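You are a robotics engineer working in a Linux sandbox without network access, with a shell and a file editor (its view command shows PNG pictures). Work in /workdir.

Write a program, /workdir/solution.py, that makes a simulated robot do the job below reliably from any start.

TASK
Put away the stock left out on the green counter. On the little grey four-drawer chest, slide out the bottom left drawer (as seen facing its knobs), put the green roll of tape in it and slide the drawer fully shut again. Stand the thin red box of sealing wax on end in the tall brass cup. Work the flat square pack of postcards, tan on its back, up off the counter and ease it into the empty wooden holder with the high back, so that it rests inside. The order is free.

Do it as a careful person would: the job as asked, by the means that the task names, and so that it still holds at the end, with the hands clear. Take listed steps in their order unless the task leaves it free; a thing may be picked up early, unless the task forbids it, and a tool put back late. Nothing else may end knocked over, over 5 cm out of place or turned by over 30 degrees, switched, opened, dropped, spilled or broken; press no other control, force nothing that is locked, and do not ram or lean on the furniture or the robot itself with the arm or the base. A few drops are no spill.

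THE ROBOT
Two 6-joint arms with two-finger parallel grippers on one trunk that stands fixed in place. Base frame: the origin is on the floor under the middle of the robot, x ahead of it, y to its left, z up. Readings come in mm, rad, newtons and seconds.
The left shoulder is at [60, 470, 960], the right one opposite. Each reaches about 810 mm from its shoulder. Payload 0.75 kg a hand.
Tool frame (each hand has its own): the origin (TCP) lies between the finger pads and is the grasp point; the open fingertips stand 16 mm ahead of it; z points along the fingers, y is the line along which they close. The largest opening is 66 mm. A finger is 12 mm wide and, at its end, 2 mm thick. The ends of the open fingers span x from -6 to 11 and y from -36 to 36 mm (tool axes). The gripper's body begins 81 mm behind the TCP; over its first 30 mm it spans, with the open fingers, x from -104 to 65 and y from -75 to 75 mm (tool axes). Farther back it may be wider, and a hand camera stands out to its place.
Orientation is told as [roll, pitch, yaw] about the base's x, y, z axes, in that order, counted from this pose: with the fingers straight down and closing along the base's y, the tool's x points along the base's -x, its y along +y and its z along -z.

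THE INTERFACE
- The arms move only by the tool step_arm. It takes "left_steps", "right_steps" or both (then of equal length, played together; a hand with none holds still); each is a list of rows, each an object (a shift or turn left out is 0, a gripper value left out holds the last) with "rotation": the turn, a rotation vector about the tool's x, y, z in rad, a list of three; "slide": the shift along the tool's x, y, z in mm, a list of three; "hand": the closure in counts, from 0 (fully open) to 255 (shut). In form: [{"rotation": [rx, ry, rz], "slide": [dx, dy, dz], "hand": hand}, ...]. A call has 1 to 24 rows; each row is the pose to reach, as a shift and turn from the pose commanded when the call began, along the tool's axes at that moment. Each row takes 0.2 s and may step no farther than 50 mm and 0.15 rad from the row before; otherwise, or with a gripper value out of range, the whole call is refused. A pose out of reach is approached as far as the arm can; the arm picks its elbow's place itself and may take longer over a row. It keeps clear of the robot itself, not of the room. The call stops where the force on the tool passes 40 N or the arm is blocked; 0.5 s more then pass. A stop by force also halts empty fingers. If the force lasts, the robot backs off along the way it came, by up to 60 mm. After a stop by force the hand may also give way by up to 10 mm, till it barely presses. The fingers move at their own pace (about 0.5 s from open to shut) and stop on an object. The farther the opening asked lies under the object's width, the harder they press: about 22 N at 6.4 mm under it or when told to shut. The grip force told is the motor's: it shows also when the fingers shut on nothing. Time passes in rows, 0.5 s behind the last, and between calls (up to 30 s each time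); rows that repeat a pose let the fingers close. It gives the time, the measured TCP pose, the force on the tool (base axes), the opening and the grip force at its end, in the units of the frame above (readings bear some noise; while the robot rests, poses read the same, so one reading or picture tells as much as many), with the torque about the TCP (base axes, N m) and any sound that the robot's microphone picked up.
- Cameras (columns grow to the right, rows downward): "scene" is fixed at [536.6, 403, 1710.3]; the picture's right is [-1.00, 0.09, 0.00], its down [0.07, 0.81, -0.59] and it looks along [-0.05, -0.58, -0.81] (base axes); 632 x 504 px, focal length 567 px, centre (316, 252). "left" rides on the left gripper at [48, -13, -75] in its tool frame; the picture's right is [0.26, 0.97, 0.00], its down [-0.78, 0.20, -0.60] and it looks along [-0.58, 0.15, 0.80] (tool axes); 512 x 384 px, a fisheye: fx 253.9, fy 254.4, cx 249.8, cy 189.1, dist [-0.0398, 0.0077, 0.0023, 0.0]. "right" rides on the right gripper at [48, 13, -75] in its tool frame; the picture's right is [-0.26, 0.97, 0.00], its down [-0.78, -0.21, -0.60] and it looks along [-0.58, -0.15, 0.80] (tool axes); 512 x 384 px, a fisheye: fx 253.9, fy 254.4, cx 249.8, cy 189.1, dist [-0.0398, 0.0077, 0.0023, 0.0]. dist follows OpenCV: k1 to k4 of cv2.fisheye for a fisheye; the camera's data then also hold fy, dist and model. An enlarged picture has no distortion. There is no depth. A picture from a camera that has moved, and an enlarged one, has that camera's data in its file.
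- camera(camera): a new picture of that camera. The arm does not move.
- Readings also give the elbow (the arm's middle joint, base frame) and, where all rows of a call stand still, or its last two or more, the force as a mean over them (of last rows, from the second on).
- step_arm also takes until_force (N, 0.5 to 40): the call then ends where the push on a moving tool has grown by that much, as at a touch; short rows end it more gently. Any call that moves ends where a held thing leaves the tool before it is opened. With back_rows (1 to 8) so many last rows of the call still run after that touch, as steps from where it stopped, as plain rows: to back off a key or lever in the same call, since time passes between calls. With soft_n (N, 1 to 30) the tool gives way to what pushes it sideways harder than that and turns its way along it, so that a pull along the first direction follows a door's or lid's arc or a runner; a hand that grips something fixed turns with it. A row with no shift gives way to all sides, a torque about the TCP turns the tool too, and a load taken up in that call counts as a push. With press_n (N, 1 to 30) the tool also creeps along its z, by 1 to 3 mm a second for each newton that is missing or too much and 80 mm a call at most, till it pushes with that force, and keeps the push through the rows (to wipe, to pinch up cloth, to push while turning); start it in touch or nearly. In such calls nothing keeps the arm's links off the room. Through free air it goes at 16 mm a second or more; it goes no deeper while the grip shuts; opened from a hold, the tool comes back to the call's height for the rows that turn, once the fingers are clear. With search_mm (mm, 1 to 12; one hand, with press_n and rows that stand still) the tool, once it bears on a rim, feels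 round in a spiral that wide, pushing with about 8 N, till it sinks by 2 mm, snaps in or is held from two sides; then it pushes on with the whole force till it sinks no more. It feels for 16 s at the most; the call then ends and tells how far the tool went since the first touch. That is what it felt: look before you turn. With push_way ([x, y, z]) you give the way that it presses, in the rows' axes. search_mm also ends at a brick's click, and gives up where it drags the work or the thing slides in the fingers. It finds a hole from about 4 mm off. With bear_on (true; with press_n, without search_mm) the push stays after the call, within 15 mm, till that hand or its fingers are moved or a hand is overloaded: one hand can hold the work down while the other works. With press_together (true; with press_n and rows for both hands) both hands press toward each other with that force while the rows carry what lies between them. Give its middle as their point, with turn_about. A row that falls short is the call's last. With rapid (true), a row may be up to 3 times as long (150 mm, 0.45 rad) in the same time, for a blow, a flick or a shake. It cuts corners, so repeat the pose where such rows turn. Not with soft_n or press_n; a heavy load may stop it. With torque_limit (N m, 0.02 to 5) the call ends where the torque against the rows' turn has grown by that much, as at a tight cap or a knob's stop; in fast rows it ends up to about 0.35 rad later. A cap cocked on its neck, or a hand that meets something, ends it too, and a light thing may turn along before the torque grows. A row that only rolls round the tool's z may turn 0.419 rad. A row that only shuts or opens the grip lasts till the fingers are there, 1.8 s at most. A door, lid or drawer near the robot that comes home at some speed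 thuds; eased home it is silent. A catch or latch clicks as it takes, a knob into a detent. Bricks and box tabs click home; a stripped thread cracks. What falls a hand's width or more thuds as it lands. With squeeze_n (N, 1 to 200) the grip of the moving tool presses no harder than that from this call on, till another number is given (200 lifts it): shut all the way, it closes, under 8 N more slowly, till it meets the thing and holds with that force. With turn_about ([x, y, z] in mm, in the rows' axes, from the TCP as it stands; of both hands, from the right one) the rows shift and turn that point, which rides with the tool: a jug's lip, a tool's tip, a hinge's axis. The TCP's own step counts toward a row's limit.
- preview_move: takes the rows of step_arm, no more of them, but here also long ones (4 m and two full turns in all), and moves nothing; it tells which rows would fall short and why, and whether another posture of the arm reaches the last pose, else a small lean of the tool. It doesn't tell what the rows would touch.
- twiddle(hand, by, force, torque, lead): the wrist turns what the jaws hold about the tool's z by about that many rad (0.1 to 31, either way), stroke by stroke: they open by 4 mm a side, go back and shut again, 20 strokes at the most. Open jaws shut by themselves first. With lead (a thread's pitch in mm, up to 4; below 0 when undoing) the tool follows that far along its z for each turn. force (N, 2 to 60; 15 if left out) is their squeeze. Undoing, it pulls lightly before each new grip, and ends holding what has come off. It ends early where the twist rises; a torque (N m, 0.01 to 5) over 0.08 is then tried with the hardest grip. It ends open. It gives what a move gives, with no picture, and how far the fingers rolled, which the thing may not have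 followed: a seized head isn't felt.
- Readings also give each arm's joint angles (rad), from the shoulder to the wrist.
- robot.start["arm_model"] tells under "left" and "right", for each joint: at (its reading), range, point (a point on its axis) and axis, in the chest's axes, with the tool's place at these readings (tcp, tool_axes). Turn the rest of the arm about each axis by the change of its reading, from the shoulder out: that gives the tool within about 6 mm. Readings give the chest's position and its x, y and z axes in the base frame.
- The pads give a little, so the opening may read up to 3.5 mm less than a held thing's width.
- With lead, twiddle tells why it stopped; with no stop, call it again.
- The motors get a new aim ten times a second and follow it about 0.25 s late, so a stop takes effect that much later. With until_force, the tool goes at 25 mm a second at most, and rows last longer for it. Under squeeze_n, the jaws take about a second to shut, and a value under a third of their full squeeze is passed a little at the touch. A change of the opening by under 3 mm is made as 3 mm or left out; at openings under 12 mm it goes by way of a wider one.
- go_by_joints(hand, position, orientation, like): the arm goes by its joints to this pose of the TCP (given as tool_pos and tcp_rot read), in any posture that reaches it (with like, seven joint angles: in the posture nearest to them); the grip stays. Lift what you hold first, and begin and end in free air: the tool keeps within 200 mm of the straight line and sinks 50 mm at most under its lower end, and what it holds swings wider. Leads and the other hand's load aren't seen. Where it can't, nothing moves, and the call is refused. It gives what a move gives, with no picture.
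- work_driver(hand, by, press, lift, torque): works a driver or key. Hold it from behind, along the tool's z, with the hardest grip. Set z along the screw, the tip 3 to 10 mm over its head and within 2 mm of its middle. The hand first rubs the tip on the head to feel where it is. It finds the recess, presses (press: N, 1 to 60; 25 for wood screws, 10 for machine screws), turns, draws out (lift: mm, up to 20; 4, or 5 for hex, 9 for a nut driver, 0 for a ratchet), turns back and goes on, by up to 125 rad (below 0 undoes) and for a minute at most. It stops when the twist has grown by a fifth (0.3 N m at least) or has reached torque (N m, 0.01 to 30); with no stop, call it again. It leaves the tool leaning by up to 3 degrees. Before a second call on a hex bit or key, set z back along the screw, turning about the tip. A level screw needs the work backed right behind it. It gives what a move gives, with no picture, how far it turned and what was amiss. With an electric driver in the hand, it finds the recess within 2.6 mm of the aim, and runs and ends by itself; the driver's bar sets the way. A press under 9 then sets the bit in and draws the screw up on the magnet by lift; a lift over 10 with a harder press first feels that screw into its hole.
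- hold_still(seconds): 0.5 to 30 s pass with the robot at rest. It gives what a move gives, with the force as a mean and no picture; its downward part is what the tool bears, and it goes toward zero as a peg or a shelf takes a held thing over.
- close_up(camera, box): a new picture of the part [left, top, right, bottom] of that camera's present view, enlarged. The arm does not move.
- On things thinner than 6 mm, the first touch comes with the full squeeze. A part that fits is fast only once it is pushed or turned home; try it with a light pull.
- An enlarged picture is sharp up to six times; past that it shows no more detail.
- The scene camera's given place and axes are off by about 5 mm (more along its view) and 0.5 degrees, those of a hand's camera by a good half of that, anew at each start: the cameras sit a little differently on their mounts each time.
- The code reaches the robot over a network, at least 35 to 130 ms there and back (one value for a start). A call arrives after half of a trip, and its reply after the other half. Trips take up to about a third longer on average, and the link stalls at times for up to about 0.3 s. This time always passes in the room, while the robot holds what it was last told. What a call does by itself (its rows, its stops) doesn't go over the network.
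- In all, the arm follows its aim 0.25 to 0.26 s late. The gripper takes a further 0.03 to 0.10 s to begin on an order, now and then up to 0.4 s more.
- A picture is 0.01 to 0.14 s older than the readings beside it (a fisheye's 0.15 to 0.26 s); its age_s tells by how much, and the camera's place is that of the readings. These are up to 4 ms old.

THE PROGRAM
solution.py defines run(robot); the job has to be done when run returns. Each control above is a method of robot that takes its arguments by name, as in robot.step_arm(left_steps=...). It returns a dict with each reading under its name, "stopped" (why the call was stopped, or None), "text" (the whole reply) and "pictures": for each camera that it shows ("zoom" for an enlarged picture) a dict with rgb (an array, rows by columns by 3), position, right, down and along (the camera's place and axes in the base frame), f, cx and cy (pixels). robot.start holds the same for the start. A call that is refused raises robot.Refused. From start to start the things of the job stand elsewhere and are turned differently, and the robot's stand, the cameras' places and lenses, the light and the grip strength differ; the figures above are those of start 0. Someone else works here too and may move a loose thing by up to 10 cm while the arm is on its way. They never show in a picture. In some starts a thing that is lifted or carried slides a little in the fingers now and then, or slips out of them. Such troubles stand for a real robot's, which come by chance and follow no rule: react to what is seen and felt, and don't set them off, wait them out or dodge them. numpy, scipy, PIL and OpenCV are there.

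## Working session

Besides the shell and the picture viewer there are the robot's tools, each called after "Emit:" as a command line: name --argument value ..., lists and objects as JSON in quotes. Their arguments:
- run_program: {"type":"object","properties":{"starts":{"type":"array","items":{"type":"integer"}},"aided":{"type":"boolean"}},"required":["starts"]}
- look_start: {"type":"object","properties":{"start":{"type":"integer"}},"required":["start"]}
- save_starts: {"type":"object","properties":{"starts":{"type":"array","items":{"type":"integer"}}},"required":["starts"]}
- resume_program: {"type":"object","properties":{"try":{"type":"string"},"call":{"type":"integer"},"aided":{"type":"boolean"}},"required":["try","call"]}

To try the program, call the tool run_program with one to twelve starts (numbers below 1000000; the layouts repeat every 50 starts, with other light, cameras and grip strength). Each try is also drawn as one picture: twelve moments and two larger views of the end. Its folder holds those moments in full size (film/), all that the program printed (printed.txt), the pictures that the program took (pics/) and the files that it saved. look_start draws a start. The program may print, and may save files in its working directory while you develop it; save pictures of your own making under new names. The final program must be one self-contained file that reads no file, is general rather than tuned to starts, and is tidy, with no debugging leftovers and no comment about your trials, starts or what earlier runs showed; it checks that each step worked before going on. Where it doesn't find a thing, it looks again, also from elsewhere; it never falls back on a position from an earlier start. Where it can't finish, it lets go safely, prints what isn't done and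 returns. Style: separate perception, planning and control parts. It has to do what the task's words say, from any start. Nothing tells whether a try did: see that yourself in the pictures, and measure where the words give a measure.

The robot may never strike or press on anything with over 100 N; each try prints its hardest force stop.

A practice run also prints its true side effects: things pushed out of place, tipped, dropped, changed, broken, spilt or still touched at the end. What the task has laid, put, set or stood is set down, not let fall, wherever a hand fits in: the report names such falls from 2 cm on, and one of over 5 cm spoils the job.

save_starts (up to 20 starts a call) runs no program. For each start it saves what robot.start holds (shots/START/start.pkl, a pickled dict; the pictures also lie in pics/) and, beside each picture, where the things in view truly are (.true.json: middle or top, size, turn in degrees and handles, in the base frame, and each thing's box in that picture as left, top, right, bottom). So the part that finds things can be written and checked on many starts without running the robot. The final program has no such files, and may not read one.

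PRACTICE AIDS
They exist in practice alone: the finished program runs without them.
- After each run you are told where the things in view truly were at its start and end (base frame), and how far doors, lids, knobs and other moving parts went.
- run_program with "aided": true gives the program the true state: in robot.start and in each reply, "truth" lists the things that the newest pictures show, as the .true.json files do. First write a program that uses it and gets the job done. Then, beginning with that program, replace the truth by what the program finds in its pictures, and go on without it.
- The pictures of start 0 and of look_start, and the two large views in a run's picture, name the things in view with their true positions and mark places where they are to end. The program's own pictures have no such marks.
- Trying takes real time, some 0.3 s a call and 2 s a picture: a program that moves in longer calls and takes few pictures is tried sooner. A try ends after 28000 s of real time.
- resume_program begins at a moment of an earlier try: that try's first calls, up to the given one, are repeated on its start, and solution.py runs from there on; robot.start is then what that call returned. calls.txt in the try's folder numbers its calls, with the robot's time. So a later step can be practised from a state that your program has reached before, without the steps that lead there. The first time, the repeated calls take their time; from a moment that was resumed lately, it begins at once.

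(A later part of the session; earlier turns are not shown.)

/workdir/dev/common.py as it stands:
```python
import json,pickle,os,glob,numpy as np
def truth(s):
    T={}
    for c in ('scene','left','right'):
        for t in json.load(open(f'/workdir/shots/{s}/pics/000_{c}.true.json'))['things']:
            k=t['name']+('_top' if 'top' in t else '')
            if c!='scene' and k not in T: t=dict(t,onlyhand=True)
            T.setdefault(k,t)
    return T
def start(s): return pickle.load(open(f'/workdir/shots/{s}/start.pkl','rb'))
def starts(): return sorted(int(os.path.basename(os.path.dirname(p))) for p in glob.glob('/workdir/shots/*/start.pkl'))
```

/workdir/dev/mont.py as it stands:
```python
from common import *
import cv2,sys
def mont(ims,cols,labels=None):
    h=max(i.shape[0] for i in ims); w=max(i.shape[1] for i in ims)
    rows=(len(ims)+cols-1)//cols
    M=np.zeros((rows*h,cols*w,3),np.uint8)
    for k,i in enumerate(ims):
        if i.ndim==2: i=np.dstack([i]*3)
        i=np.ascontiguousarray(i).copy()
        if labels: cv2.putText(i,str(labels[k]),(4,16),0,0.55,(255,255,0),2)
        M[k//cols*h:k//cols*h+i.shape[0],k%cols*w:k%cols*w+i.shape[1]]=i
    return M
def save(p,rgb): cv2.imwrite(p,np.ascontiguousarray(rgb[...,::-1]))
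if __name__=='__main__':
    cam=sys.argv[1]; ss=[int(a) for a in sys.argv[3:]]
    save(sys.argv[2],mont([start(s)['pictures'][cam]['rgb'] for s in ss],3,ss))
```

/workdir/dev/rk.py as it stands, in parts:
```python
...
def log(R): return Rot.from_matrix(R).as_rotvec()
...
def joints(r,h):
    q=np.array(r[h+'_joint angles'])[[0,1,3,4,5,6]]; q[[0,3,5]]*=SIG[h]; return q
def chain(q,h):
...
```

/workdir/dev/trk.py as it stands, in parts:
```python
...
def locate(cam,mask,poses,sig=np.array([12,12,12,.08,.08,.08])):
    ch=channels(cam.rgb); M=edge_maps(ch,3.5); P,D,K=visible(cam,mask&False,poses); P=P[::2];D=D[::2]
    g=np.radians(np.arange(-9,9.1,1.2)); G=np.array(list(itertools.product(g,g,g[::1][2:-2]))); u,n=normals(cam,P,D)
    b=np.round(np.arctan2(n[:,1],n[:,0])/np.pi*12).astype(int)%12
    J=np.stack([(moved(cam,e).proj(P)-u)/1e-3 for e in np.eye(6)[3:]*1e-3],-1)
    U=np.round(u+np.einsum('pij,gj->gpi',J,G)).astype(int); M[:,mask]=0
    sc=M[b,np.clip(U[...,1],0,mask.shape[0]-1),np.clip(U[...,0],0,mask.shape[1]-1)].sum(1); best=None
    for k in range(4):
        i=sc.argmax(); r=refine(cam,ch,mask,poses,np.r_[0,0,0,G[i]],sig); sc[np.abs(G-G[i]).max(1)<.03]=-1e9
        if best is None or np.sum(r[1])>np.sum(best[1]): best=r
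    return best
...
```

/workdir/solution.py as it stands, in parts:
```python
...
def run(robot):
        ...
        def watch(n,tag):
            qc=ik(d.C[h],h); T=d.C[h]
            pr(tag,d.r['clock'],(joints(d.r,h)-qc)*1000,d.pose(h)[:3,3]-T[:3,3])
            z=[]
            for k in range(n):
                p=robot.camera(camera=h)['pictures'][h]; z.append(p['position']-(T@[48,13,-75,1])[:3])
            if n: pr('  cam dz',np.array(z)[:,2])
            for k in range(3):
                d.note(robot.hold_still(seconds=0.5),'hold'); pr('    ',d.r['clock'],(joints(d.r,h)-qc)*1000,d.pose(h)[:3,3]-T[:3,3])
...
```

```bash
mkdir -p /workdir/dev/parts; cd /workdir/dev/parts; cat > p1_geometry.py <<'E'
"""Puts the stock on the shop counter away: wax into the cup, tape into the drawer, cards into the holder.

Parts, in order: geometry, the models of robot and things, perception, planning, control, the job.
Lengths are in mm, angles in rad unless a name says degrees; poses are 4 x 4 matrices in the base frame.
"""
import itertools

import cv2
import numpy as np
from scipy.spatial.transform import Rotation


class Setback(Exception):
    """A step did not work out; the job may look again and retry it."""


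# ======================================================================================================
# Geometry
# ======================================================================================================

X, Y, Z = np.eye(3)
inverse = np.linalg.inv


def length(vectors):
    return np.linalg.norm(vectors, axis=-1)


def unit(vectors):
    return vectors / (length(vectors)[..., None] + 1e-12)


def pose(place=(0, 0, 0), rotation=np.eye(3)):
    """A pose, or a stack of them if either argument is a stack."""
    place, rotation = np.asarray(place, float), np.asarray(rotation, float)
    result = np.zeros(np.broadcast_shapes(place.shape[:-1], rotation.shape[:-2]) + (4, 4))
    result[..., :3, :3], result[..., :3, 3], result[..., 3, 3] = rotation, place, 1
    return result


def shift(x=0, y=0, z=0):
    return pose(np.stack(np.broadcast_arrays(x, y, z), -1))


def turn(axis, angle):
    """Rotation matrices about the coordinate axis numbered 0, 1 or 2."""
    angle = np.asarray(angle, float)
    i, j = (axis + 1) % 3, (axis + 2) % 3
    result = np.zeros(angle.shape + (3, 3))
    result[..., axis, axis] = 1
    result[..., i, i] = result[..., j, j] = np.cos(angle)
    result[..., j, i], result[..., i, j] = np.sin(angle), -np.sin(angle)
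    return result


def spin(axis, degrees):
    return pose(rotation=turn(axis, np.radians(degrees)))


def carry(frame, points):
    """Points given in a frame, or in each of a stack of frames, as seen from outside it."""
    return np.asarray(points, float) @ np.swapaxes(frame[..., :3, :3], -1, -2) + frame[..., None, :3, 3]


def from_twist(twist):
    return pose(twist[:3], Rotation.from_rotvec(twist[3:]).as_matrix())


def to_twist(frame):
    return np.r_[frame[:3, 3], Rotation.from_matrix(frame[:3, :3]).as_rotvec()]


def adjoint(frame):
    """Maps a twist in the frame's axes to the same twist about the outer origin."""
    rotation = frame[:3, :3]
    return np.block([[rotation, np.cross(frame[:3, 3], rotation.T).T], [np.zeros((3, 3)), rotation]])


def apart(first, second):
    """Distance and angle between two poses."""
    twist = to_twist(inverse(first) @ second)
    return length(twist[:3]), length(twist[3:])


def between(first, last, step=6.0):
    """Evenly spaced poses along the straight way from the first (left out) to the last."""
    twist = to_twist(inverse(first) @ last)
    count = int(max(length(twist[:3]), 200 * length(twist[3:])) / step) + 1
    return np.array([first @ from_twist(twist * k / count) for k in range(1, count + 1)])


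def azimuth(vector):
    return np.degrees(np.arctan2(vector[..., 1], vector[..., 0]))


def grid(*axes):
    """All combinations of the axes' values, one array for each axis."""
    return [values.ravel() for values in np.meshgrid(*axes, indexing="ij")]


E
cat > p2_models.py <<'E'
# ======================================================================================================
# Models: the robot
# ======================================================================================================

FINGERS_DOWN = np.diag([-1.0, 1, -1])
WRIST_TO_TOOL = np.array([[0.0, 0, 1], [0, 1, 0], [-1, 0, 0]])
UPPER_ARM, FOREARM, HAND_LENGTH = np.array([60.0, 0, 300]), 300.0, 199.8
JOINT_LOW = np.array([-2.95, -1.7, 0.42, -2.95, 0.2, -2.95])
JOINT_HIGH = np.array([2.95, 1.15, 3.0, 2.95, 2.12, 2.95])
FULL_GAP = 66.0
FINGERTIP = 16.0

# Sections through a finger: z, least and greatest x, least and greatest distance from the pad's plane.
FINGER = np.array([[16, -1.5, 9, 0, 2.5], [-17, -12.5, 18, 0, 15], [-34, -19, 30, 2, 23],
                   [-50, -25, 32, 4, 28], [-81, -25, 26, 6, 29]])


def aim(heading, pitch, roll=0):
    """Tool turned to a heading, pitched below the horizon and rolled from camera-below, all in degrees."""
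    return spin(2, heading) @ spin(1, np.asarray(pitch) - 90) @ pose(rotation=FINGERS_DOWN) @ spin(2, roll)


def finger_balls():
    balls = []
    for z in (14.5, 11, 7, 2, -4, -11, -19, -29, -41, -55, -70):
        x0, x1, y0, y1 = (np.interp(-z, -FINGER[:, 0], column) for column in FINGER.T[1:])
        radius = (y1 - y0) / 2
        balls += [(x, y0 + radius, z, radius) for x in np.linspace(x0 + 0.7 * radius, x1 - 0.7 * radius, 3)]
    return np.array(balls)


FINGER_BALLS = finger_balls()


class Arm:
    """Kinematics and bulk of one arm. The methods take stacks of joint angles or poses, too."""

    def __init__(self, side):
        self.sign = 1 if side == "right" else -1
        self.shoulder = np.array([60.0, -470 * self.sign, 960])
        right, along = unit(np.array([-0.256 * self.sign, 0.967, 0])), np.array([-0.576, -0.153 * self.sign, 0.803])
        down = unit(np.cross(along, right))
        self.camera = pose((48, 13 * self.sign, -75), np.c_[right, down, np.cross(right, down)])
        self.body = np.array([(0, y, -97, 26) for y in (-55, -28, 0, 28, 55)]
                             + [(-45, 0, -115, 20), (-82, 0, -107, 33), (48, 13 * self.sign, -90, 20),
                                (0, 0, -135, 32), (0, 0, -170, 35), (0, 0, -200, 42)], float)

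    def from_reading(self, angles):
        return np.array(angles)[[0, 1, 3, 4, 5, 6]] * [self.sign, 1, 1, self.sign, 1, self.sign]

    def chain(self, q):
        """Elbow, wrist, tool pose and the six joint axes."""
        waist = turn(2, q[..., 0])
        upper = waist @ turn(1, q[..., 1])
        fore = upper @ turn(1, q[..., 2] - np.pi / 2) @ turn(0, q[..., 3])
        hand = fore @ turn(1, q[..., 4])
        elbow = self.shoulder + upper @ UPPER_ARM
        wrist = elbow + fore[..., 0] * FOREARM
        tool = pose(wrist + hand[..., 0] * HAND_LENGTH, hand @ turn(0, q[..., 5]) @ WRIST_TO_TOOL)
        return elbow, wrist, tool, (waist[..., 2], waist[..., 1], waist[..., 1], fore[..., 0], fore[..., 1], hand[..., 0])

    def tool(self, q):
        return self.chain(q)[2]

    def jacobian(self, q):
        """The tool's twist about the base's origin for each joint."""
        elbow, wrist, _, axes = self.chain(q)
        pivots = [self.shoulder, self.shoulder, elbow, wrist, wrist, wrist]
        return np.c_[np.cross(pivots, axes), axes].T

    def solve(self, tool):
        """Joint angles for a tool pose, elbow up and wrist bent down; out of reach they break the limits."""
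        wrist = tool[..., :3, 3] - tool[..., :3, 2] * HAND_LENGTH - self.shoulder
        upper, crook = length(UPPER_ARM), np.arctan2(UPPER_ARM[0], UPPER_ARM[2])
        bend = np.arccos(np.clip((length(wrist) ** 2 - upper ** 2 - FOREARM ** 2) / (2 * upper * FOREARM), -1, 1))
        waist = np.arctan2(wrist[..., 1], wrist[..., 0])
        lean = (np.arctan2(length(wrist[..., :2]), wrist[..., 2]) - crook
                - np.arctan2(FOREARM * np.sin(bend), upper + FOREARM * np.cos(bend)))
        fore = turn(2, waist) @ turn(1, lean + bend + crook - np.pi / 2)
        rest = np.swapaxes(fore, -1, -2) @ tool[..., :3, :3] @ WRIST_TO_TOOL.T
        return np.stack([waist, lean, bend + crook, np.arctan2(rest[..., 1, 0], -rest[..., 2, 0]),
                         np.arccos(np.clip(rest[..., 0, 0], -1, 1)), np.arctan2(rest[..., 0, 1], rest[..., 0, 2])], -1)

    @staticmethod
    def leeway(q):
        """How far the joints are from their nearest limit."""
        return np.minimum(q - JOINT_LOW, JOINT_HIGH - q).min(-1)

    def hand_balls(self, gap):
        finger = FINGER_BALLS + [0, gap / 2, 0, 0]
        return np.r_[finger, finger * [1, -1, 1, 1], self.body]

    def link_balls(self, q):
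        """Centres and radii of balls that cover the upper arm and the forearm."""
        elbow, wrist = (point[..., None, :] for point in self.chain(q)[:2])
        upper, fore = np.linspace(0, 0.85, 6)[:, None], np.linspace(0, 0.85, 7)[:, None]
        centres = np.concatenate([self.shoulder + (elbow - self.shoulder) * upper, elbow + (wrist - elbow) * fore], -2)
        return centres, np.array([42.0] * 6 + [50] + [38] * 6)

    def dead_band(self, q):
        """How far the joints rest from their command after moving up and after moving down."""
        elbow, wrist, tool, _ = self.chain(q)
        weights = 0.9 * elbow + 0.7 * wrist + 0.8 * (wrist + 80 * tool[:3, 2]) - 2.4 * self.shoulder
        load = (weights[0] * np.cos(q[0]) + weights[1] * np.sin(q[0])) / 100
        sag = np.array([0, 5.3 + 2.2 * load, 7, 0, 1, 0])
        friction = np.array([3.2, 12.6 + 0.86 * abs(load), 9.5, 4, 4.5, 4])
        return np.array([sag - friction, sag + friction]) / 1000


ARMS = {side: Arm(side) for side in ("left", "right")}
OTHER = {"left": "right", "right": "left"}


# ======================================================================================================
# Models: the things
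# ======================================================================================================

class Shape:
    """A thing in its own frame: solids (boxes, upright tubes) and the edges that show in a picture."""

    def __init__(self):
        self.boxes, self.tubes = np.zeros((0, 2, 3)), []
        self.lines, self.rings, self.walls, self.knobs = [], [], [], []
        self.paint = np.zeros((0, 3))

    def solid(self, low, high):
        self.boxes = np.r_[self.boxes, [[low, high]]]
        return self

    def line(self, *corners):
        self.lines += [(np.array(a, float), np.array(b, float)) for a, b in zip(corners, corners[1:])]
        return self

    def frame(self, x0, x1, y0, y1, z):
        return self.line((x0, y0, z), (x1, y0, z), (x1, y1, z), (x0, y1, z), (x0, y0, z))

    def block(self, low, high):
        for z in (low[2], high[2]):
            self.frame(low[0], high[0], low[1], high[1], z)
        for x, y in itertools.product((low[0], high[0]), (low[1], high[1])):
            self.line((x, y, low[2]), (x, y, high[2]))
        return self.solid(low, high)

    def tube(self, inner, outer, bottom, top):
        self.tubes.append((inner, outer, bottom, top))
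        self.rings += [(outer, bottom), (outer, top)]
        self.walls.append((outer, bottom, top))
        return self

    def painted(self, xs, ys, zs):
        """Marks points that show the thing's own colour from any side."""
        self.paint = np.stack(grid(xs, ys, zs), -1).astype(float)
        return self

    def outline(self, eye, step):
        """Points on the edges as seen from the eye, hidden ones included, and the edges' directions."""
        points, ways = [], []
        lines = list(self.lines)
        for radius, bottom, top in self.walls:
            if length(eye[:2]) > radius:
                for angle in np.arctan2(eye[1], eye[0]) + np.array([1, -1]) * np.arccos(radius / length(eye[:2])):
                    foot = radius * turn(2, angle)[:, 0]
                    lines.append((foot + bottom * Z, foot + top * Z))
        for a, b in lines:
            count = max(1, int(length(b - a) / step))
            points.append(a + (b - a) * ((np.arange(count) + 0.5) / count)[:, None])
            ways.append(np.tile(unit(b - a), (count, 1)))
        circles = [(z * Z, radius, X, Y) for radius, z in self.rings]
        for centre, radius in self.knobs:
            across = unit(np.cross(eye - centre, Z))
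            circles.append((centre, radius, across, np.cross(unit(eye - centre), across)))
        for centre, radius, u, v in circles:
            angles = np.linspace(0, 2 * np.pi, max(10, int(6.3 * radius / step)), endpoint=False)[:, None]
            points.append(centre + radius * (u * np.cos(angles) + v * np.sin(angles)))
            ways.append(v * np.cos(angles) - u * np.sin(angles))
        return np.concatenate(points), np.concatenate(ways)

    def hides(self, points, eye):
        """Which points the solids cover from the eye."""
        sight = eye - points
        sight = np.where(np.abs(sight) < 1e-6, 1e-6, sight)
        a, b = (self.boxes[:, :1] + 0.4 - points) / sight, (self.boxes[:, 1:] - 0.4 - points) / sight
        hidden = (np.maximum(np.minimum(a, b).max(-1), 0) < np.minimum(np.maximum(a, b).min(-1), 1)).any(0)
        square, mixed = (sight[:, :2] ** 2).sum(1), (points[:, :2] * sight[:, :2]).sum(1)
        for inner, outer, bottom, top in self.tubes:
            for radius, sign in itertools.product((inner + 0.6, outer - 0.6), (1, -1)):
                root = mixed ** 2 - square * ((points[:, :2] ** 2).sum(1) - radius ** 2)
                along = (-mixed + sign * np.sqrt(np.maximum(root, 0))) / square
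                z = points[:, 2] + along * sight[:, 2]
                hidden |= (root > 0) & (along > 0) & (along < 1) & (z > bottom + 0.3) & (z < top - 0.3)
        return hidden

    def distance(self, points):
        """Signed distance from the solids."""
        excesses = [np.abs(points - (low + high) / 2) - (high - low) / 2 for low, high in self.boxes]
        excesses += [np.stack([np.abs(length(points[..., :2]) - (inner + outer) / 2) - (outer - inner) / 2,
                               np.abs(points[..., 2] - (bottom + top) / 2) - (top - bottom) / 2], -1)
                     for inner, outer, bottom, top in self.tubes]
        return np.min([length(np.maximum(e, 0)) + np.minimum(e.max(-1), 0) for e in excesses], axis=0)


COUNTER_TOP = 860.0
COUNTER_DEPTH, COUNTER_WIDTH = 550.0, 1380.0
WAX_HALF = np.array([7.0, 54, 23])
PACK_HALF = np.array([52.5, 50, 3.5])
TAPE_INNER, TAPE_OUTER, TAPE_HALF = 14.6, 21.6, 7.5
CUP_INNER, CUP_OUTER, CUP_FLOOR, CUP_HEIGHT = 40.5, 43.0, 4.0, 100.0
HOLDER_HALF, HOLDER_WALL = np.array([62.5, 52.5]), 4.5
HOLDER_FLOOR, HOLDER_RIM, HOLDER_BACK = 5.0, 30.0, 82.5
CHEST_FRONT, KNOB_OUT, KNOB_RADIUS = -36.0, 10.8, 5.8
DRAWER_TRAVEL = 50.0
DRAWER_SHUT = shift(CHEST_FRONT, 38, 0)


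def counter_shape():
    """From the top's front right corner: the counter, the wall, the till, the lamp and the other stock."""
    shape = Shape().line((0, COUNTER_WIDTH - 30, 0), (0, 0, 0), (COUNTER_DEPTH, 0, 0), (COUNTER_DEPTH, 950, 0))
    shape.line((85, 1300, 0), (85, 960, 0), (440, 960, 0))
    shape.solid((0, 0, -800), (COUNTER_DEPTH, COUNTER_WIDTH, 0)).solid((555, -300, -100), (700, 1500, 900))
    shape.solid((85, 960, 0), (440, 1310, 115)).solid((330, 980, 100), (435, 1280, 215))
    shape.solid((55, 1080, 20), (85, 1190, 70))
    shape.solid((80, 60, 300), (240, 220, 456)).solid((290, 55, 0), (458, 225, 35))
    shape.solid((220, 120, 330), (458, 160, 456)).solid((350, 120, 30), (458, 160, 330))
    shape.solid((395, 370, 0), (506, 430, 270)).solid((440, 470, 0), (520, 550, 70))
    return shape.solid((415, 835, 0), (465, 885, 57))


def chest_shape():
    """From the middle of the footprint, knobs toward -x; the bottom left drawer is a thing of its own."""
    shape = Shape().block((CHEST_FRONT, -78, 0), (-CHEST_FRONT, 78, 135)).painted((-25, 25), (-60, 0, 60), (30, 110))
    for y, z in ((-38, 34.5), (-38, 100), (38, 100)):
        centre = np.array([CHEST_FRONT - KNOB_OUT, y, z])
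        shape.knobs.append((centre, KNOB_RADIUS))
        shape.solid(centre - [5.5, 4, 4], centre + [KNOB_OUT, 4, 4])
    return shape


KNOB = np.array([-KNOB_OUT, 0, 34.5])


def drawer_shape():
    """From the foot of the middle of the drawer's face."""
    shape = Shape().line((0, -35, 5), (0, 35, 5), (0, 35, 64), (0, -35, 64), (0, -35, 5))
    shape.knobs.append((KNOB, KNOB_RADIUS))
    return shape.solid((0, -35, 5), (4, 35, 64))


def holder_shape():
    """From the middle of the footprint, the high back toward +y."""
    (x, y), wall = HOLDER_HALF, HOLDER_WALL
    shape = Shape().frame(-x, x, -y, y, 0).frame(-x, x, y - wall, y, HOLDER_BACK)
    shape.line((-x, y - wall, HOLDER_RIM), (-x, -y, HOLDER_RIM), (x, -y, HOLDER_RIM), (x, y - wall, HOLDER_RIM))
    for side in (-x, x):
        shape.line((side, -y, 0), (side, -y, HOLDER_RIM)).line((side, y, 0), (side, y, HOLDER_BACK))
        shape.line((side, y - wall, HOLDER_RIM), (side, y - wall, HOLDER_BACK))
    shape.solid((-x, -y, 0), (wall - x, y, HOLDER_RIM)).solid((x - wall, -y, 0), (x, y, HOLDER_RIM))
    shape.solid((-x, -y, 0), (x, wall - y, HOLDER_RIM)).solid((-x, y - wall, 0), (x, y, HOLDER_BACK))
    return shape.solid((-x, -y, 0), (x, y, HOLDER_FLOOR)).painted((-50, -17, 17, 50), (-40, 0, 40), (18,))


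def cup_shape():
    shape = Shape().tube(CUP_INNER, CUP_OUTER, 0, CUP_HEIGHT).solid((-30, -30, 0), (30, 30, CUP_FLOOR))
    return shape.painted((-22, 22), (-22, 22), (15, 50, 85))


def tape_shape():
    shape = Shape().tube(TAPE_INNER, TAPE_OUTER, -TAPE_HALF, TAPE_HALF)
    shape.rings += [(TAPE_INNER, -TAPE_HALF), (TAPE_INNER, TAPE_HALF)]
    return shape.painted((-12.8, 12.8), (-12.8, 12.8), (-4, 4))


def finger_shape(gap):
    """The straight edges of both fingers that their own camera sees against the room."""
    shape = Shape()
    corners = np.array([(-23.37, 6.2, -48), (-1.02, 0.14, 14.97), (8.64, 0.61, 16.1), (15.35, 14.58, -17)])
    for sign in (1, -1):
        shape.line(*(corners + [0, gap / 2, 0]) * [1, sign, 1])
    return shape


ROBOT_STAND = Shape().solid((-220, -600, 733), (180, 600, 833)).solid((-150, -40, 800), (-70, 40, 1600))
SHAPES = {
    "counter": counter_shape(), "chest": chest_shape(), "drawer": drawer_shape(), "holder": holder_shape(),
    "cup": cup_shape(), "tape": tape_shape(),
    "wax": Shape().block(-WAX_HALF, WAX_HALF).painted((0,), (-45, -22, 0, 22, 45), (-14, 0, 14)),
    "pack": Shape().block(-PACK_HALF, PACK_HALF).painted((-42, -14, 14, 42), (-40, 0, 40), (0,)),
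}


E
cat > p3_perception.py <<'E'
# ======================================================================================================
# Perception: what is believed about the arms, the cameras and the things
# ======================================================================================================

PLAY = np.array([3, 2, 3, 7, 6.5, 8]) / 1000
JOINT_DOUBT = np.array([20, 12, 15, 45, 35, 45]) / 1000
FLEX_DOUBT = np.array([1.5] * 3 + [0.005] * 3)
ON_COUNTER = np.array([10, 10, 0.2, 0.002, 0.002, 0.15])


class Belief:
    """A Kalman filter over joint offsets, backlash, camera mounts and the poses of the things.

    Each frame hangs on a parent (None is the base) by an anchor pose, which a twist in the state corrects.
    The tools hang on their arms. Joint readings are only the motors' angles, so they need correcting too.
    """

    def __init__(self, start):
        self.blocks, self.mean, self.cov = {}, np.zeros(0), np.zeros((0, 0))
        self.ties, self.motors, self.slack, self.gap = {}, {}, {}, {}
        self.missing = set()
        scene = start["pictures"]["scene"]
        axes = Rotation.from_matrix(np.c_[scene["right"], scene["down"], scene["along"]]).as_matrix()
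        self._add("scene camera", [5, 5, 9, 0.008, 0.008, 0.008])
        self.ties["scene camera"] = None, pose(scene["position"], axes)
        for side, arm in ARMS.items():
            self._add(side, FLEX_DOUBT)
            self._add(side + " joints", JOINT_DOUBT)
            self._add(side + " play", [0.35])
            self._add(side + " camera", [2, 2, 3.5, 0.005, 0.005, 0.005])
            self.ties[side + " camera"] = side, arm.camera
            self.motors[side], self.slack[side] = arm.from_reading(start[side + "_joint angles"]), np.zeros(6)
            self.gap[side] = start[side + "_opening"]
        for name in SHAPES:
            self._add(name, np.zeros(6))

    def _add(self, name, doubt):
        self.blocks[name] = slice(len(self.mean), len(self.mean) + len(doubt))
        self.mean = np.r_[self.mean, np.zeros(len(doubt))]
        self.cov = np.diag(np.r_[np.diag(self.cov), np.square(doubt)])

    def __getitem__(self, name):
        return self.frame(name)[0]

    def things(self):
        return [name for name in SHAPES if name in self.ties]

    def knows(self, name):
        return name in self.ties and name not in self.missing

    def held(self, side):
        return next((name for name in self.things() if self.ties[name][0] == side), None)

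    def state(self, name):
        return self.mean[self.blocks[name]]

    def save(self):
        return self.mean.copy(), self.cov.copy(), dict(self.ties)

    def restore(self, saved):
        self.mean, self.cov, self.ties = saved[0].copy(), saved[1].copy(), dict(saved[2])

    def play(self, side):
        return PLAY * np.clip(1.3 + self.state(side + " play"), 0.3, 2.5)

    def links(self, side):
        """The true joint angles."""
        return self.motors[side] + self.state(side + " joints") - self.play(side) * self.slack[side]

    def frame(self, name):
        """A frame's pose and how its twist about the base's origin changes with the state."""
        motion = np.zeros((6, len(self.mean)))
        if name in ARMS:
            where, jacobian = ARMS[name].tool(self.links(name)), ARMS[name].jacobian(self.links(name))
            motion[:, self.blocks[name + " joints"]] = jacobian
            motion[:, self.blocks[name + " play"]] = -jacobian @ (PLAY * self.slack[name])[:, None]
        else:
            parent, where = self.ties[name]
            if parent:
                above, motion = self.frame(parent)
                where = above @ where
        where = where @ from_twist(self.state(name))
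        motion[:, self.blocks[name]] += adjoint(where)
        return where, motion

    def put(self, name, where, doubt=ON_COUNTER, parent=None):
        """Starts afresh on a thing; its pose and the doubt about it are in the parent's axes."""
        block = self.blocks[name]
        self.ties[name] = parent, where
        self.mean[block] = self.cov[block] = self.cov[:, block] = 0
        self.loosen(name, doubt)

    def loosen(self, name, doubt):
        into_own = adjoint(pose(rotation=self.ties[name][1][:3, :3].T))
        self.cov[self.blocks[name], self.blocks[name]] += into_own @ np.diag(np.square(doubt)) @ into_own.T

    def moved(self, side, motors):
        """Takes in new motor angles: gears change flank, and what was learnt about the flex fades."""
        change = motors - self.motors[side]
        self.slack[side] = np.clip(self.slack[side] + change / self.play(side), -1, 1)
        self.motors[side] = motors
        block, kept = self.blocks[side], np.exp(-length(change) / 1.5)
        self.mean[block] *= kept
        self.cov[block] *= kept
        self.cov[:, block] *= kept
        self.cov[block, block] += np.diag((1 - kept ** 2) * FLEX_DOUBT ** 2)

    def balls(self, side):
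        """Centres and radii of the balls that cover an arm and its hand."""
        hand = ARMS[side].hand_balls(self.gap[side])
        centres, radii = ARMS[side].link_balls(self.links(side))
        return np.r_[centres, carry(self[side], hand[:, :3])], np.r_[radii, hand[:, 3]]


# ======================================================================================================
# Perception: pictures
# ======================================================================================================

class View:
    """One picture with its lens, the parts of it that the robot covers, and its edges."""

    TURNS = 12

    def __init__(self, camera, picture, belief):
        self.camera, self.rgb = camera, np.asarray(picture["rgb"])
        self.focal = np.array([picture["f"], picture.get("fy", picture["f"])])
        self.centre = np.array([picture["cx"], picture["cy"]])
        self.fisheye = picture["dist"] if picture.get("model") == "fisheye" else None
        self.size = np.array(self.rgb.shape[1::-1])
        red, green, blue = np.log(self.rgb.astype(np.float32) + 15).transpose(2, 0, 1)
        self.tones = np.dstack([(red + green + blue) / 3, 2 * (red - green), blue - (red + green) / 2])
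        self.pose = belief[camera + " camera"]
        self.blind = self._blind_parts(belief)
        self._edge_distances, self._nearness = None, {}

    def project(self, points):
        local = (points - self.pose[:3, 3]) @ self.pose[:3, :3]
        if self.fisheye is None:
            return self.centre + self.focal * local[..., :2] / np.maximum(local[..., 2:], 1)
        angle = np.arctan2(length(local[..., :2]), local[..., 2])[..., None]
        bent = angle * (1 + sum(k * angle ** (2 * n + 2) for n, k in enumerate(self.fisheye)))
        return self.centre + self.focal * bent * unit(local[..., :2])

    def slopes(self, points):
        """How each point's pixel moves with the point, as points x 2 x 3."""
        return np.stack([self.project(points + 0.1 * axis) - self.project(points) for axis in (X, Y, Z)], -1) / 0.1

    def normals(self, points, ways):
        along = unit(self.project(points + 0.5 * ways) - self.project(points))
        return along[..., ::-1] * [-1, 1]

    def lookup(self, image, pixels):
        column, row = np.moveaxis(np.clip(np.rint(pixels), 0, self.size - 1).astype(int), -1, 0)
        return image[row, column]

    def shows(self, points):
        return ~self.lookup(self.blind, self.project(points))

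    def pixel_size(self, point):
        return length(point - self.pose[:3, 3]) / self.focal[0]

    def _blind_parts(self, belief):
        blind = np.zeros(self.rgb.shape[:2], np.uint8)
        for side in ARMS:
            if side == self.camera:
                self._draw_fingers(blind, belief[side], belief.gap[side])
                continue
            for centre, radius in zip(*belief.balls(side)):
                if (centre - self.pose[:3, 3]) @ self.pose[:3, 2] > radius:
                    middle = np.clip(self.project(centre), -5000, 5000).astype(int)
                    cv2.circle(blind, tuple(middle.tolist()), int((radius + 2) / self.pixel_size(centre)), 1, -1)
        if self.fisheye is not None:
            rows, columns = np.indices(blind.shape)
            blind[np.hypot(columns - self.centre[0], rows - self.centre[1]) > 255] = 1
        blind[[0, -1]] = blind[:, [0, -1]] = 1
        return cv2.dilate(blind, np.ones((7, 7), np.uint8)) > 0

    def _draw_fingers(self, blind, tool, gap):
        corners = np.array([(x, y + gap / 2, z) for z, *xy in FINGER for x in xy[:2] for y in xy[2:]])
        mix = np.linspace(0, 1, 6)[:, None, None, None]
        for sign, first in itertools.product((1, -1), range(0, len(corners) - 4, 4)):
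            piece = corners[first:first + 8] * [1, sign, 1]
            cloud = (piece[:, None] * mix + piece * (1 - mix)).reshape(-1, 3)
            cv2.fillConvexPoly(blind, cv2.convexHull(np.rint(self.project(carry(tool, cloud))).astype(np.int32)), 1)

    def edges_across(self, points, normals, reach):
        """Offsets and strengths of the edges met along each point's normal, within the reach in pixels."""
        steps = np.arange(-reach - 3, reach + 3.01, 0.5)
        pixels, profile = self.project(points), 0
        for aside in (-1.5, 0, 1.5):
            path = (pixels + aside * normals[:, ::-1] * [1, -1])[:, None] + steps[:, None] * normals[:, None]
            profile = profile + cv2.remap(self.tones, path.astype(np.float32), None, cv2.INTER_LINEAR,
                                          borderMode=cv2.BORDER_REPLICATE) / 3
        taps = np.arange(-4, 5) / 2
        kernel = taps * np.exp(-taps ** 2)
        change = length(cv2.filter2D(profile, -1, (kernel / (kernel @ taps))[None].astype(np.float32)))
        before, here, after = change[:, 5:-7], change[:, 6:-6], change[:, 7:-5]
        peak = (here > before) & (here >= after)
        offsets = steps[6:-6] + peak * 0.25 * (before - after) / np.minimum(before - 2 * here + after, -1e-9)
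        return offsets, peak * here ** 2 / (here ** 2 + 0.04 ** 2)

    def edge_match(self, pixels, normals, spread):
        """For each pixel, how much nearer than usual an edge with that normal lies."""
        spread = int(np.clip(round(spread), 2, 12))
        if spread not in self._nearness:
            near = np.exp(-0.5 * (self._distances() / spread) ** 2)
            near -= np.array([cv2.blur(layer, (12 * spread + 1,) * 2) for layer in near])
            self._nearness[spread] = near * ~self.blind
        layer = np.rint(np.arctan2(normals[:, 1], normals[:, 0]) / np.pi * self.TURNS).astype(int) % self.TURNS
        column, row = np.moveaxis(np.clip(np.rint(pixels), 0, self.size - 1).astype(int), -1, 0)
        return self._nearness[spread][layer, row, column]

    def _distances(self):
        if self._edge_distances is None:
            smooth = cv2.GaussianBlur(self.tones, (0, 0), 0.9)
            dx, dy = cv2.Sobel(smooth, cv2.CV_32F, 1, 0) / 8, cv2.Sobel(smooth, cv2.CV_32F, 0, 1) / 8
            xx, xy, yy = (dx * dx).sum(2), (dx * dy).sum(2), (dy * dy).sum(2)
            angle = np.arctan2(2 * xy, xx - yy) / 2
            strength = np.sqrt((xx + yy + np.hypot(xx - yy, 2 * xy)) / 2)
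            rows, columns = np.indices(angle.shape, np.float32)
            edge = strength > 0.03
            for sign in (1, -1):
                edge &= strength >= cv2.remap(strength, columns + sign * np.cos(angle), rows + sign * np.sin(angle),
                                              cv2.INTER_LINEAR)
            layers = [edge & (np.cos(2 * (angle - k * np.pi / self.TURNS)) > np.cos(0.5)) for k in range(self.TURNS)]
            self._edge_distances = np.array([cv2.distanceTransform((~layer).astype(np.uint8), cv2.DIST_L2, 3)
                                             for layer in layers])
        return self._edge_distances


# ======================================================================================================
# Perception: fitting the models to a picture
# ======================================================================================================

MODEL_DOUBT = np.array([0.4] * 3 + [0.004] * 3)
FEWEST_POINTS = 8


def own_outline(view, shape, where, spacing=5):
    """A thing's edge points and directions that it doesn't hide itself."""
    eye = carry(inverse(where), [view.pose[:3, 3]])[0]
    step = 12 if shape is SHAPES["counter"] else max(2.0, spacing * view.pixel_size(where[:3, 3]))
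    points, ways = shape.outline(eye, step)
    facing = ~shape.hides(points, eye)
    return carry(where, points[facing]), ways[facing] @ where[:3, :3].T


def uncovered(view, points, places, but):
    """Which points no other thing hides."""
    free = np.ones(len(points), bool)
    for name, where in places.items():
        if name != but:
            local = carry(inverse(where), np.r_[points, [view.pose[:3, 3]]])
            free &= ~SHAPES[name].hides(local[:-1], local[-1])
    return free


class Sighting:
    """The edges of one thing, or of a camera's own fingers, as the belief expects them in a picture."""

    def __init__(self, belief, view, name, places):
        self.name, self.support = name, 0.0
        where, motion = belief.frame(name)
        points, ways = own_outline(view, finger_shape(belief.gap[name]) if name in ARMS else SHAPES[name], where)
        seen = uncovered(view, points, places, name) & (name in ARMS or view.shows(points))
        self.share = seen.mean()
        self.points, self.normals = points[seen], view.normals(points[seen], ways[seen])
        if len(self.points) >= FEWEST_POINTS:
            middle = self.points.mean(0)
            slopes = view.slopes(self.points)
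            self.flow = np.concatenate([slopes, np.cross((self.points - middle)[:, None], slopes)], -1)
            self.link = adjoint(pose(-middle)) @ (motion - belief.frame(view.camera + " camera")[1])


def sightings(belief, view, names):
    view.pose = belief[view.camera + " camera"]
    places = {name: belief[name] for name in belief.things() if name not in belief.missing}
    found = [Sighting(belief, view, name, places) for name in names]
    return [sighting for sighting in found if len(sighting.points) >= FEWEST_POINTS]


def fit(belief, view, names, guess=0, reaches=(7, 4, 2)):
    """Updates the belief so that the named things' edges meet the picture's; gives their sightings."""
    prior, size = belief.mean.copy(), len(belief.mean)
    belief.mean += guess
    for reach in reaches:
        parts = sightings(belief, view, names)
        edges = [view.edges_across(part.points, part.normals, reach + 2) for part in parts]
        rows = [np.einsum("pi,pij->pj", part.normals, part.flow) for part in parts]
        twists = np.zeros((len(parts), 6))
        for width in np.geomspace(reach / 2, max(reach / 4, 0.7), 4):
            information, pull, terms = np.zeros((size, size)), np.zeros(size), []
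            for part, (offsets, strengths), row, twist in zip(parts, edges, rows, twists):
                match = strengths * np.exp(-0.5 * ((offsets - (row @ twist)[:, None]) / width) ** 2)
                best = np.arange(len(row)), match.argmax(1)
                part.support = match[best].mean()
                weight = match[best] / (match[best] + 0.15) / 1.5 ** 2
                stiffness = row.T @ (row * weight[:, None])
                softened = inverse(np.eye(6) + stiffness * MODEL_DOUBT ** 2)
                terms.append((softened @ stiffness, softened @ row.T @ (weight * offsets[best])))
                information += part.link.T @ terms[-1][0] @ part.link
                pull += part.link.T @ terms[-1][1]
            system = np.eye(size) + belief.cov @ information
            step = np.linalg.solve(system, belief.cov @ pull + prior - belief.mean)
            twists = [part.link @ step + MODEL_DOUBT ** 2 * (force - stiffness @ part.link @ step)
                      for part, (stiffness, force) in zip(parts, terms)]
        belief.mean += step
    cov = np.linalg.solve(system, belief.cov)
    belief.cov = (cov + cov.T) / 2
    view.pose = belief[view.camera + " camera"]
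    return {part.name: part for part in parts}


def rough_guesses(belief, view, names, count=3):
    """Changes of state that bring the edges near the picture's, sought where the belief is least sure."""
    parts = sightings(belief, view, names)
    if not parts:
        return [0]
    flow = np.concatenate([part.flow[::2] @ part.link for part in parts])
    pixels = np.concatenate([view.project(part.points[::2]) for part in parts])
    normals = np.concatenate([part.normals[::2] for part in parts])
    variances, axes = np.linalg.eigh(belief.cov)
    root = axes * np.sqrt(np.maximum(variances, 0))
    _, spreads, ways = np.linalg.svd(flow.reshape(-1, len(root)) @ root / np.sqrt(len(flow)), full_matrices=False)
    if spreads[0] < 1.5:
        return [0]
    counts = np.minimum(np.rint(3 * spreads[:3] / 4.5), 10)
    sigmas = np.stack(grid(*(np.arange(-n, n + 1) * 3 / max(n, 1) for n in counts)), -1)
    changes = root @ ways[:3].T
    scores = view.edge_match(pixels + np.einsum("pij,gj->gpi", flow @ changes, sigmas), normals, 4).mean(1)
    scores -= 0.004 * (sigmas ** 2).sum(1)
    guesses = []
    while len(guesses) < count and scores.max() > -1:
        best = sigmas[scores.argmax()]
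        guesses.append(changes @ best)
        scores[length((sigmas - best) * spreads[:3]) < 9] = -1
    return guesses


def best_fit(belief, view, names):
    """Fits from several rough guesses and keeps the fit that most edges bear out."""
    before, outcomes = belief.save(), []
    for guess in rough_guesses(belief, view, names):
        belief.restore(before)
        parts = fit(belief, view, names, guess)
        outcomes.append((sum(part.support * len(part.points) for part in parts.values()), parts, belief.save()))
    _, parts, after = max(outcomes, key=lambda outcome: outcome[0])
    belief.restore(after)
    view.pose = belief[view.camera + " camera"]
    return parts


E
cat > ../build.py <<'E'
import glob,sys
src=''.join(open(p).read() for p in sorted(glob.glob('/workdir/dev/parts/p*.py'))).rstrip()+'\n'
open('/workdir/dev/sol.py','w').write(src)
if len(sys.argv)>1:
    extra='' if sys.argv[1]=='final' else ''.join('\n\n'+open(f'/workdir/dev/{a}.py').read() for a in sys.argv[1:])
    open('/workdir/solution.py','w').write(src+extra)
E
cat > ../dv.py <<'E'
"""offline helpers"""
import sys,time,pickle; sys.path.insert(0,'/workdir/dev')
from sol import *
from common import truth,start,starts
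from mont import mont,save
np.set_printoptions(precision=2,suppress=True,linewidth=170)
NAMES={'chest':('small drawer chest',90,0),'holder':('postcard box',0,0),'pack':('postcard pack',90,3.5),'wax':('sealing wax box',0,23),'cup':('brass cup',0,0),'tape':('washi tape roll',0,7.5)}
def true_poses(tr):
    P={}
    for k,(n,a,z) in NAMES.items():
        t=tr.get(n) or tr.get(n+'_top')
        if t: c=t.get('centre',t.get('top')); P[k]=shift(c[0],c[1],860+z)@spin(2,t['yaw']+a)
    c=P['chest'][:3,3]; P['counter']=shift(c[0]-320,c[1]-580,860); return P
def draw(belief,view,sc=1,names=None):
    im=cv2.resize(view.rgb,None,fx=sc,fy=sc,interpolation=cv2.INTER_CUBIC)
    names=names or belief.things()+([view.camera] if view.camera in ARMS else [])
    for p in sightings(belief,view,names):
        for u in (view.project(p.points)+.5)*sc-.5: cv2.circle(im,tuple(np.round(u).astype(int).tolist()),1,(255,255,0) if p.name in belief.missing else (255,0,255),-1)
    for c in cv2.findContours(view.blind.astype(np.uint8),cv2.RETR_LIST,cv2.CHAIN_APPROX_SIMPLE)[0]: cv2.polylines(im,[((c+.5)*sc).astype(np.int32)],True,(0,160,255),1)
    return im
def boxes(im,view,shape,where,sc=1,col=(255,255,0)):
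    for lo,hi in shape.boxes:
        for a,b in Shape().block(lo,hi).lines:
            u=view.project(carry(where,np.linspace(a,b,12)))
            if np.abs(u).max()<3000: cv2.polylines(im,[np.round((u+.5)*sc-.5).astype(np.int32)],False,col,1)
    return im
E
cd ..; python3 build.py; cat > /tmp/t1.py <<'E'
from dv import *
ims=[]
for s in (1,8,4,6):
    st=start(s); b=Belief(st); P=true_poses(truth(s))
    for k,T in P.items(): b.put(k,T,ON_COUNTER*[.05,.05,1,1,1,.05])
    for c in ('scene','left','right'):
        t=time.time(); v=View(c,st['pictures'][c],b)
        if c in ARMS: best_fit(b,v,[c]); v=View(c,st['pictures'][c],b)
        parts=best_fit(b,v,b.things()); print(s,c,round(time.time()-t,2),{k:(round(p.support,2),len(p.points)) for k,p in parts.items()})
        im=draw(b,v)
        if c=='scene': boxes(im,v,SHAPES['counter'],b['counter'])
        ims.append(im)
save('/tmp/a.png',mont(ims,3))
E
PYTHONPATH=. python3 /tmp/t1.py | sed 's/np.float[0-9]*//g'
```

```text
Traceback (most recent call last):
  File "/tmp/t1.py", line 1, in <module>
    from dv import *
  File "/workdir/dev/dv.py", line 3, in <module>
    from sol import *
  File "/workdir/dev/sol.py", line 8, in <module>
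    import cv2
ModuleNotFoundError: No module named 'cv2'
```

View /tmp/a.png

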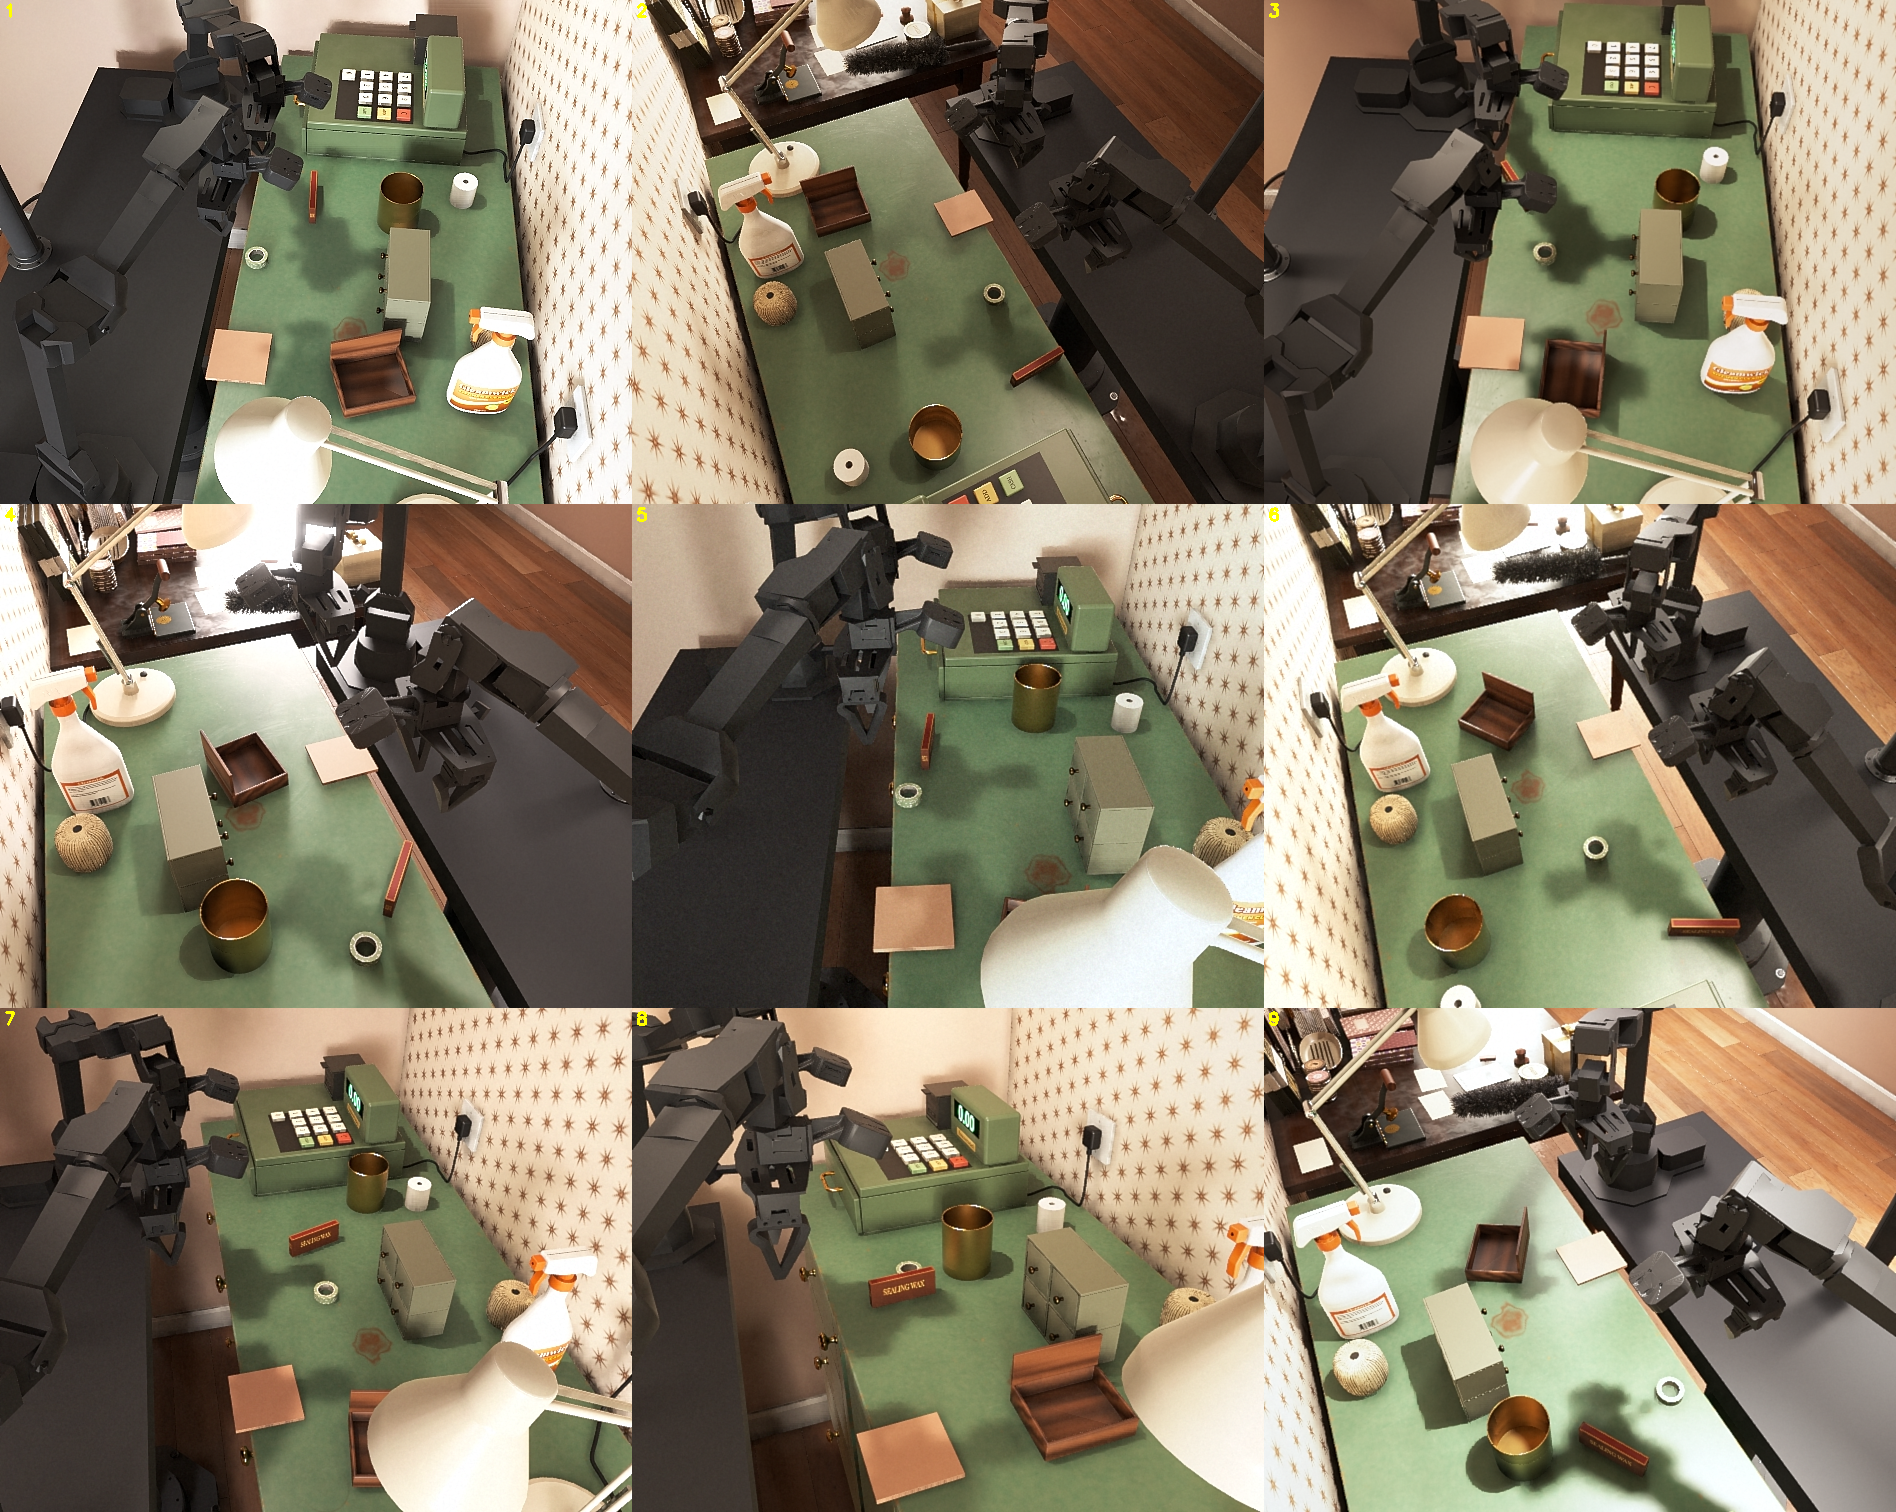

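```bash
cd /workdir/dev; cat > /workdir/dev/py <<'E'
#!/bin/bash
PYTHONPATH=$PYTHONPATH:/workdir/dev OMP_NUM_THREADS=1 OPENBLAS_NUM_THREADS=1 python3 "$@" 2>&1 | sed -u 's/np.float[0-9]*(\([^)]*\))/\1/g'
E
chmod +x py; ./py /tmp/t1.py
```

```text
1 scene 0.26 {'counter': (0.88, 90), 'chest': (0.85, 98), 'holder': (0.69, 57), 'cup': (0.61, 43), 'tape': (0.82, 25), 'wax': (0.6, 31), 'pack': (0.96, 22)}
1 left 0.31 {'counter': (0.76, 121), 'chest': (0.7, 42), 'cup': (0.61, 52), 'tape': (0.75, 37), 'wax': (0.79, 52), 'pack': (0.94, 19)}
1 right 0.29 {'counter': (0.76, 100), 'chest': (0.63, 67), 'holder': (0.56, 101), 'tape': (0.56, 31), 'wax': (0.71, 39), 'pack': (0.77, 81)}
8 scene 0.21 {'counter': (0.66, 81), 'chest': (0.86, 59), 'holder': (0.59, 65), 'cup': (0.7, 52), 'tape': (0.72, 18), 'wax': (0.84, 43), 'pack': (0.88, 83)}
8 left 0.29 {'counter': (0.83, 110), 'chest': (0.64, 50), 'cup': (0.58, 48), 'tape': (0.68, 29), 'wax': (0.46, 49), 'pack': (0.79, 24)}
8 right 0.27 {'counter': (0.81, 53), 'chest': (0.63, 102), 'holder': (0.66, 94), 'pack': (0.78, 81)}
4 scene 0.22 {'counter': (0.68, 126), 'chest': (0.8, 100), 'holder': (0.64, 111), 'cup': (0.69, 81), 'tape': (0.78, 50), 'wax': (0.82, 64), 'pack': (0.84, 51)}
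4 left 0.33 {'counter': (0.7, 124), 'chest': (0.84, 45), 'cup': (0.63, 67), 'tape': (0.73, 49), 'wax': (0.67, 70), 'pack': (0.94, 34)}
4 right 0.32 {'counter': (0.89, 73), 'chest': (0.79, 57), 'holder': (0.53, 131), 'tape': (0.71, 35), 'wax': (0.7, 57), 'pack': (0.92, 68)}
6 scene 0.21 {'counter': (0.62, 151), 'chest': (0.76, 100), 'holder': (0.52, 92), 'cup': (0.58, 67), 'tape': (0.63, 39), 'wax': (0.81, 54), 'pack': (0.66, 57)}
6 left 0.31 {'counter': (0.63, 114), 'chest': (0.74, 43), 'cup': (0.41, 52), 'tape': (0.63, 23), 'wax': (0.81, 60), 'pack': (0.91, 47)}
6 right 0.29 {'counter': (0.73, 90), 'chest': (0.56, 112), 'holder': (0.66, 29), 'cup': (0.59, 9), 'wax': (0.68, 8), 'pack': (0.81, 87)}
```

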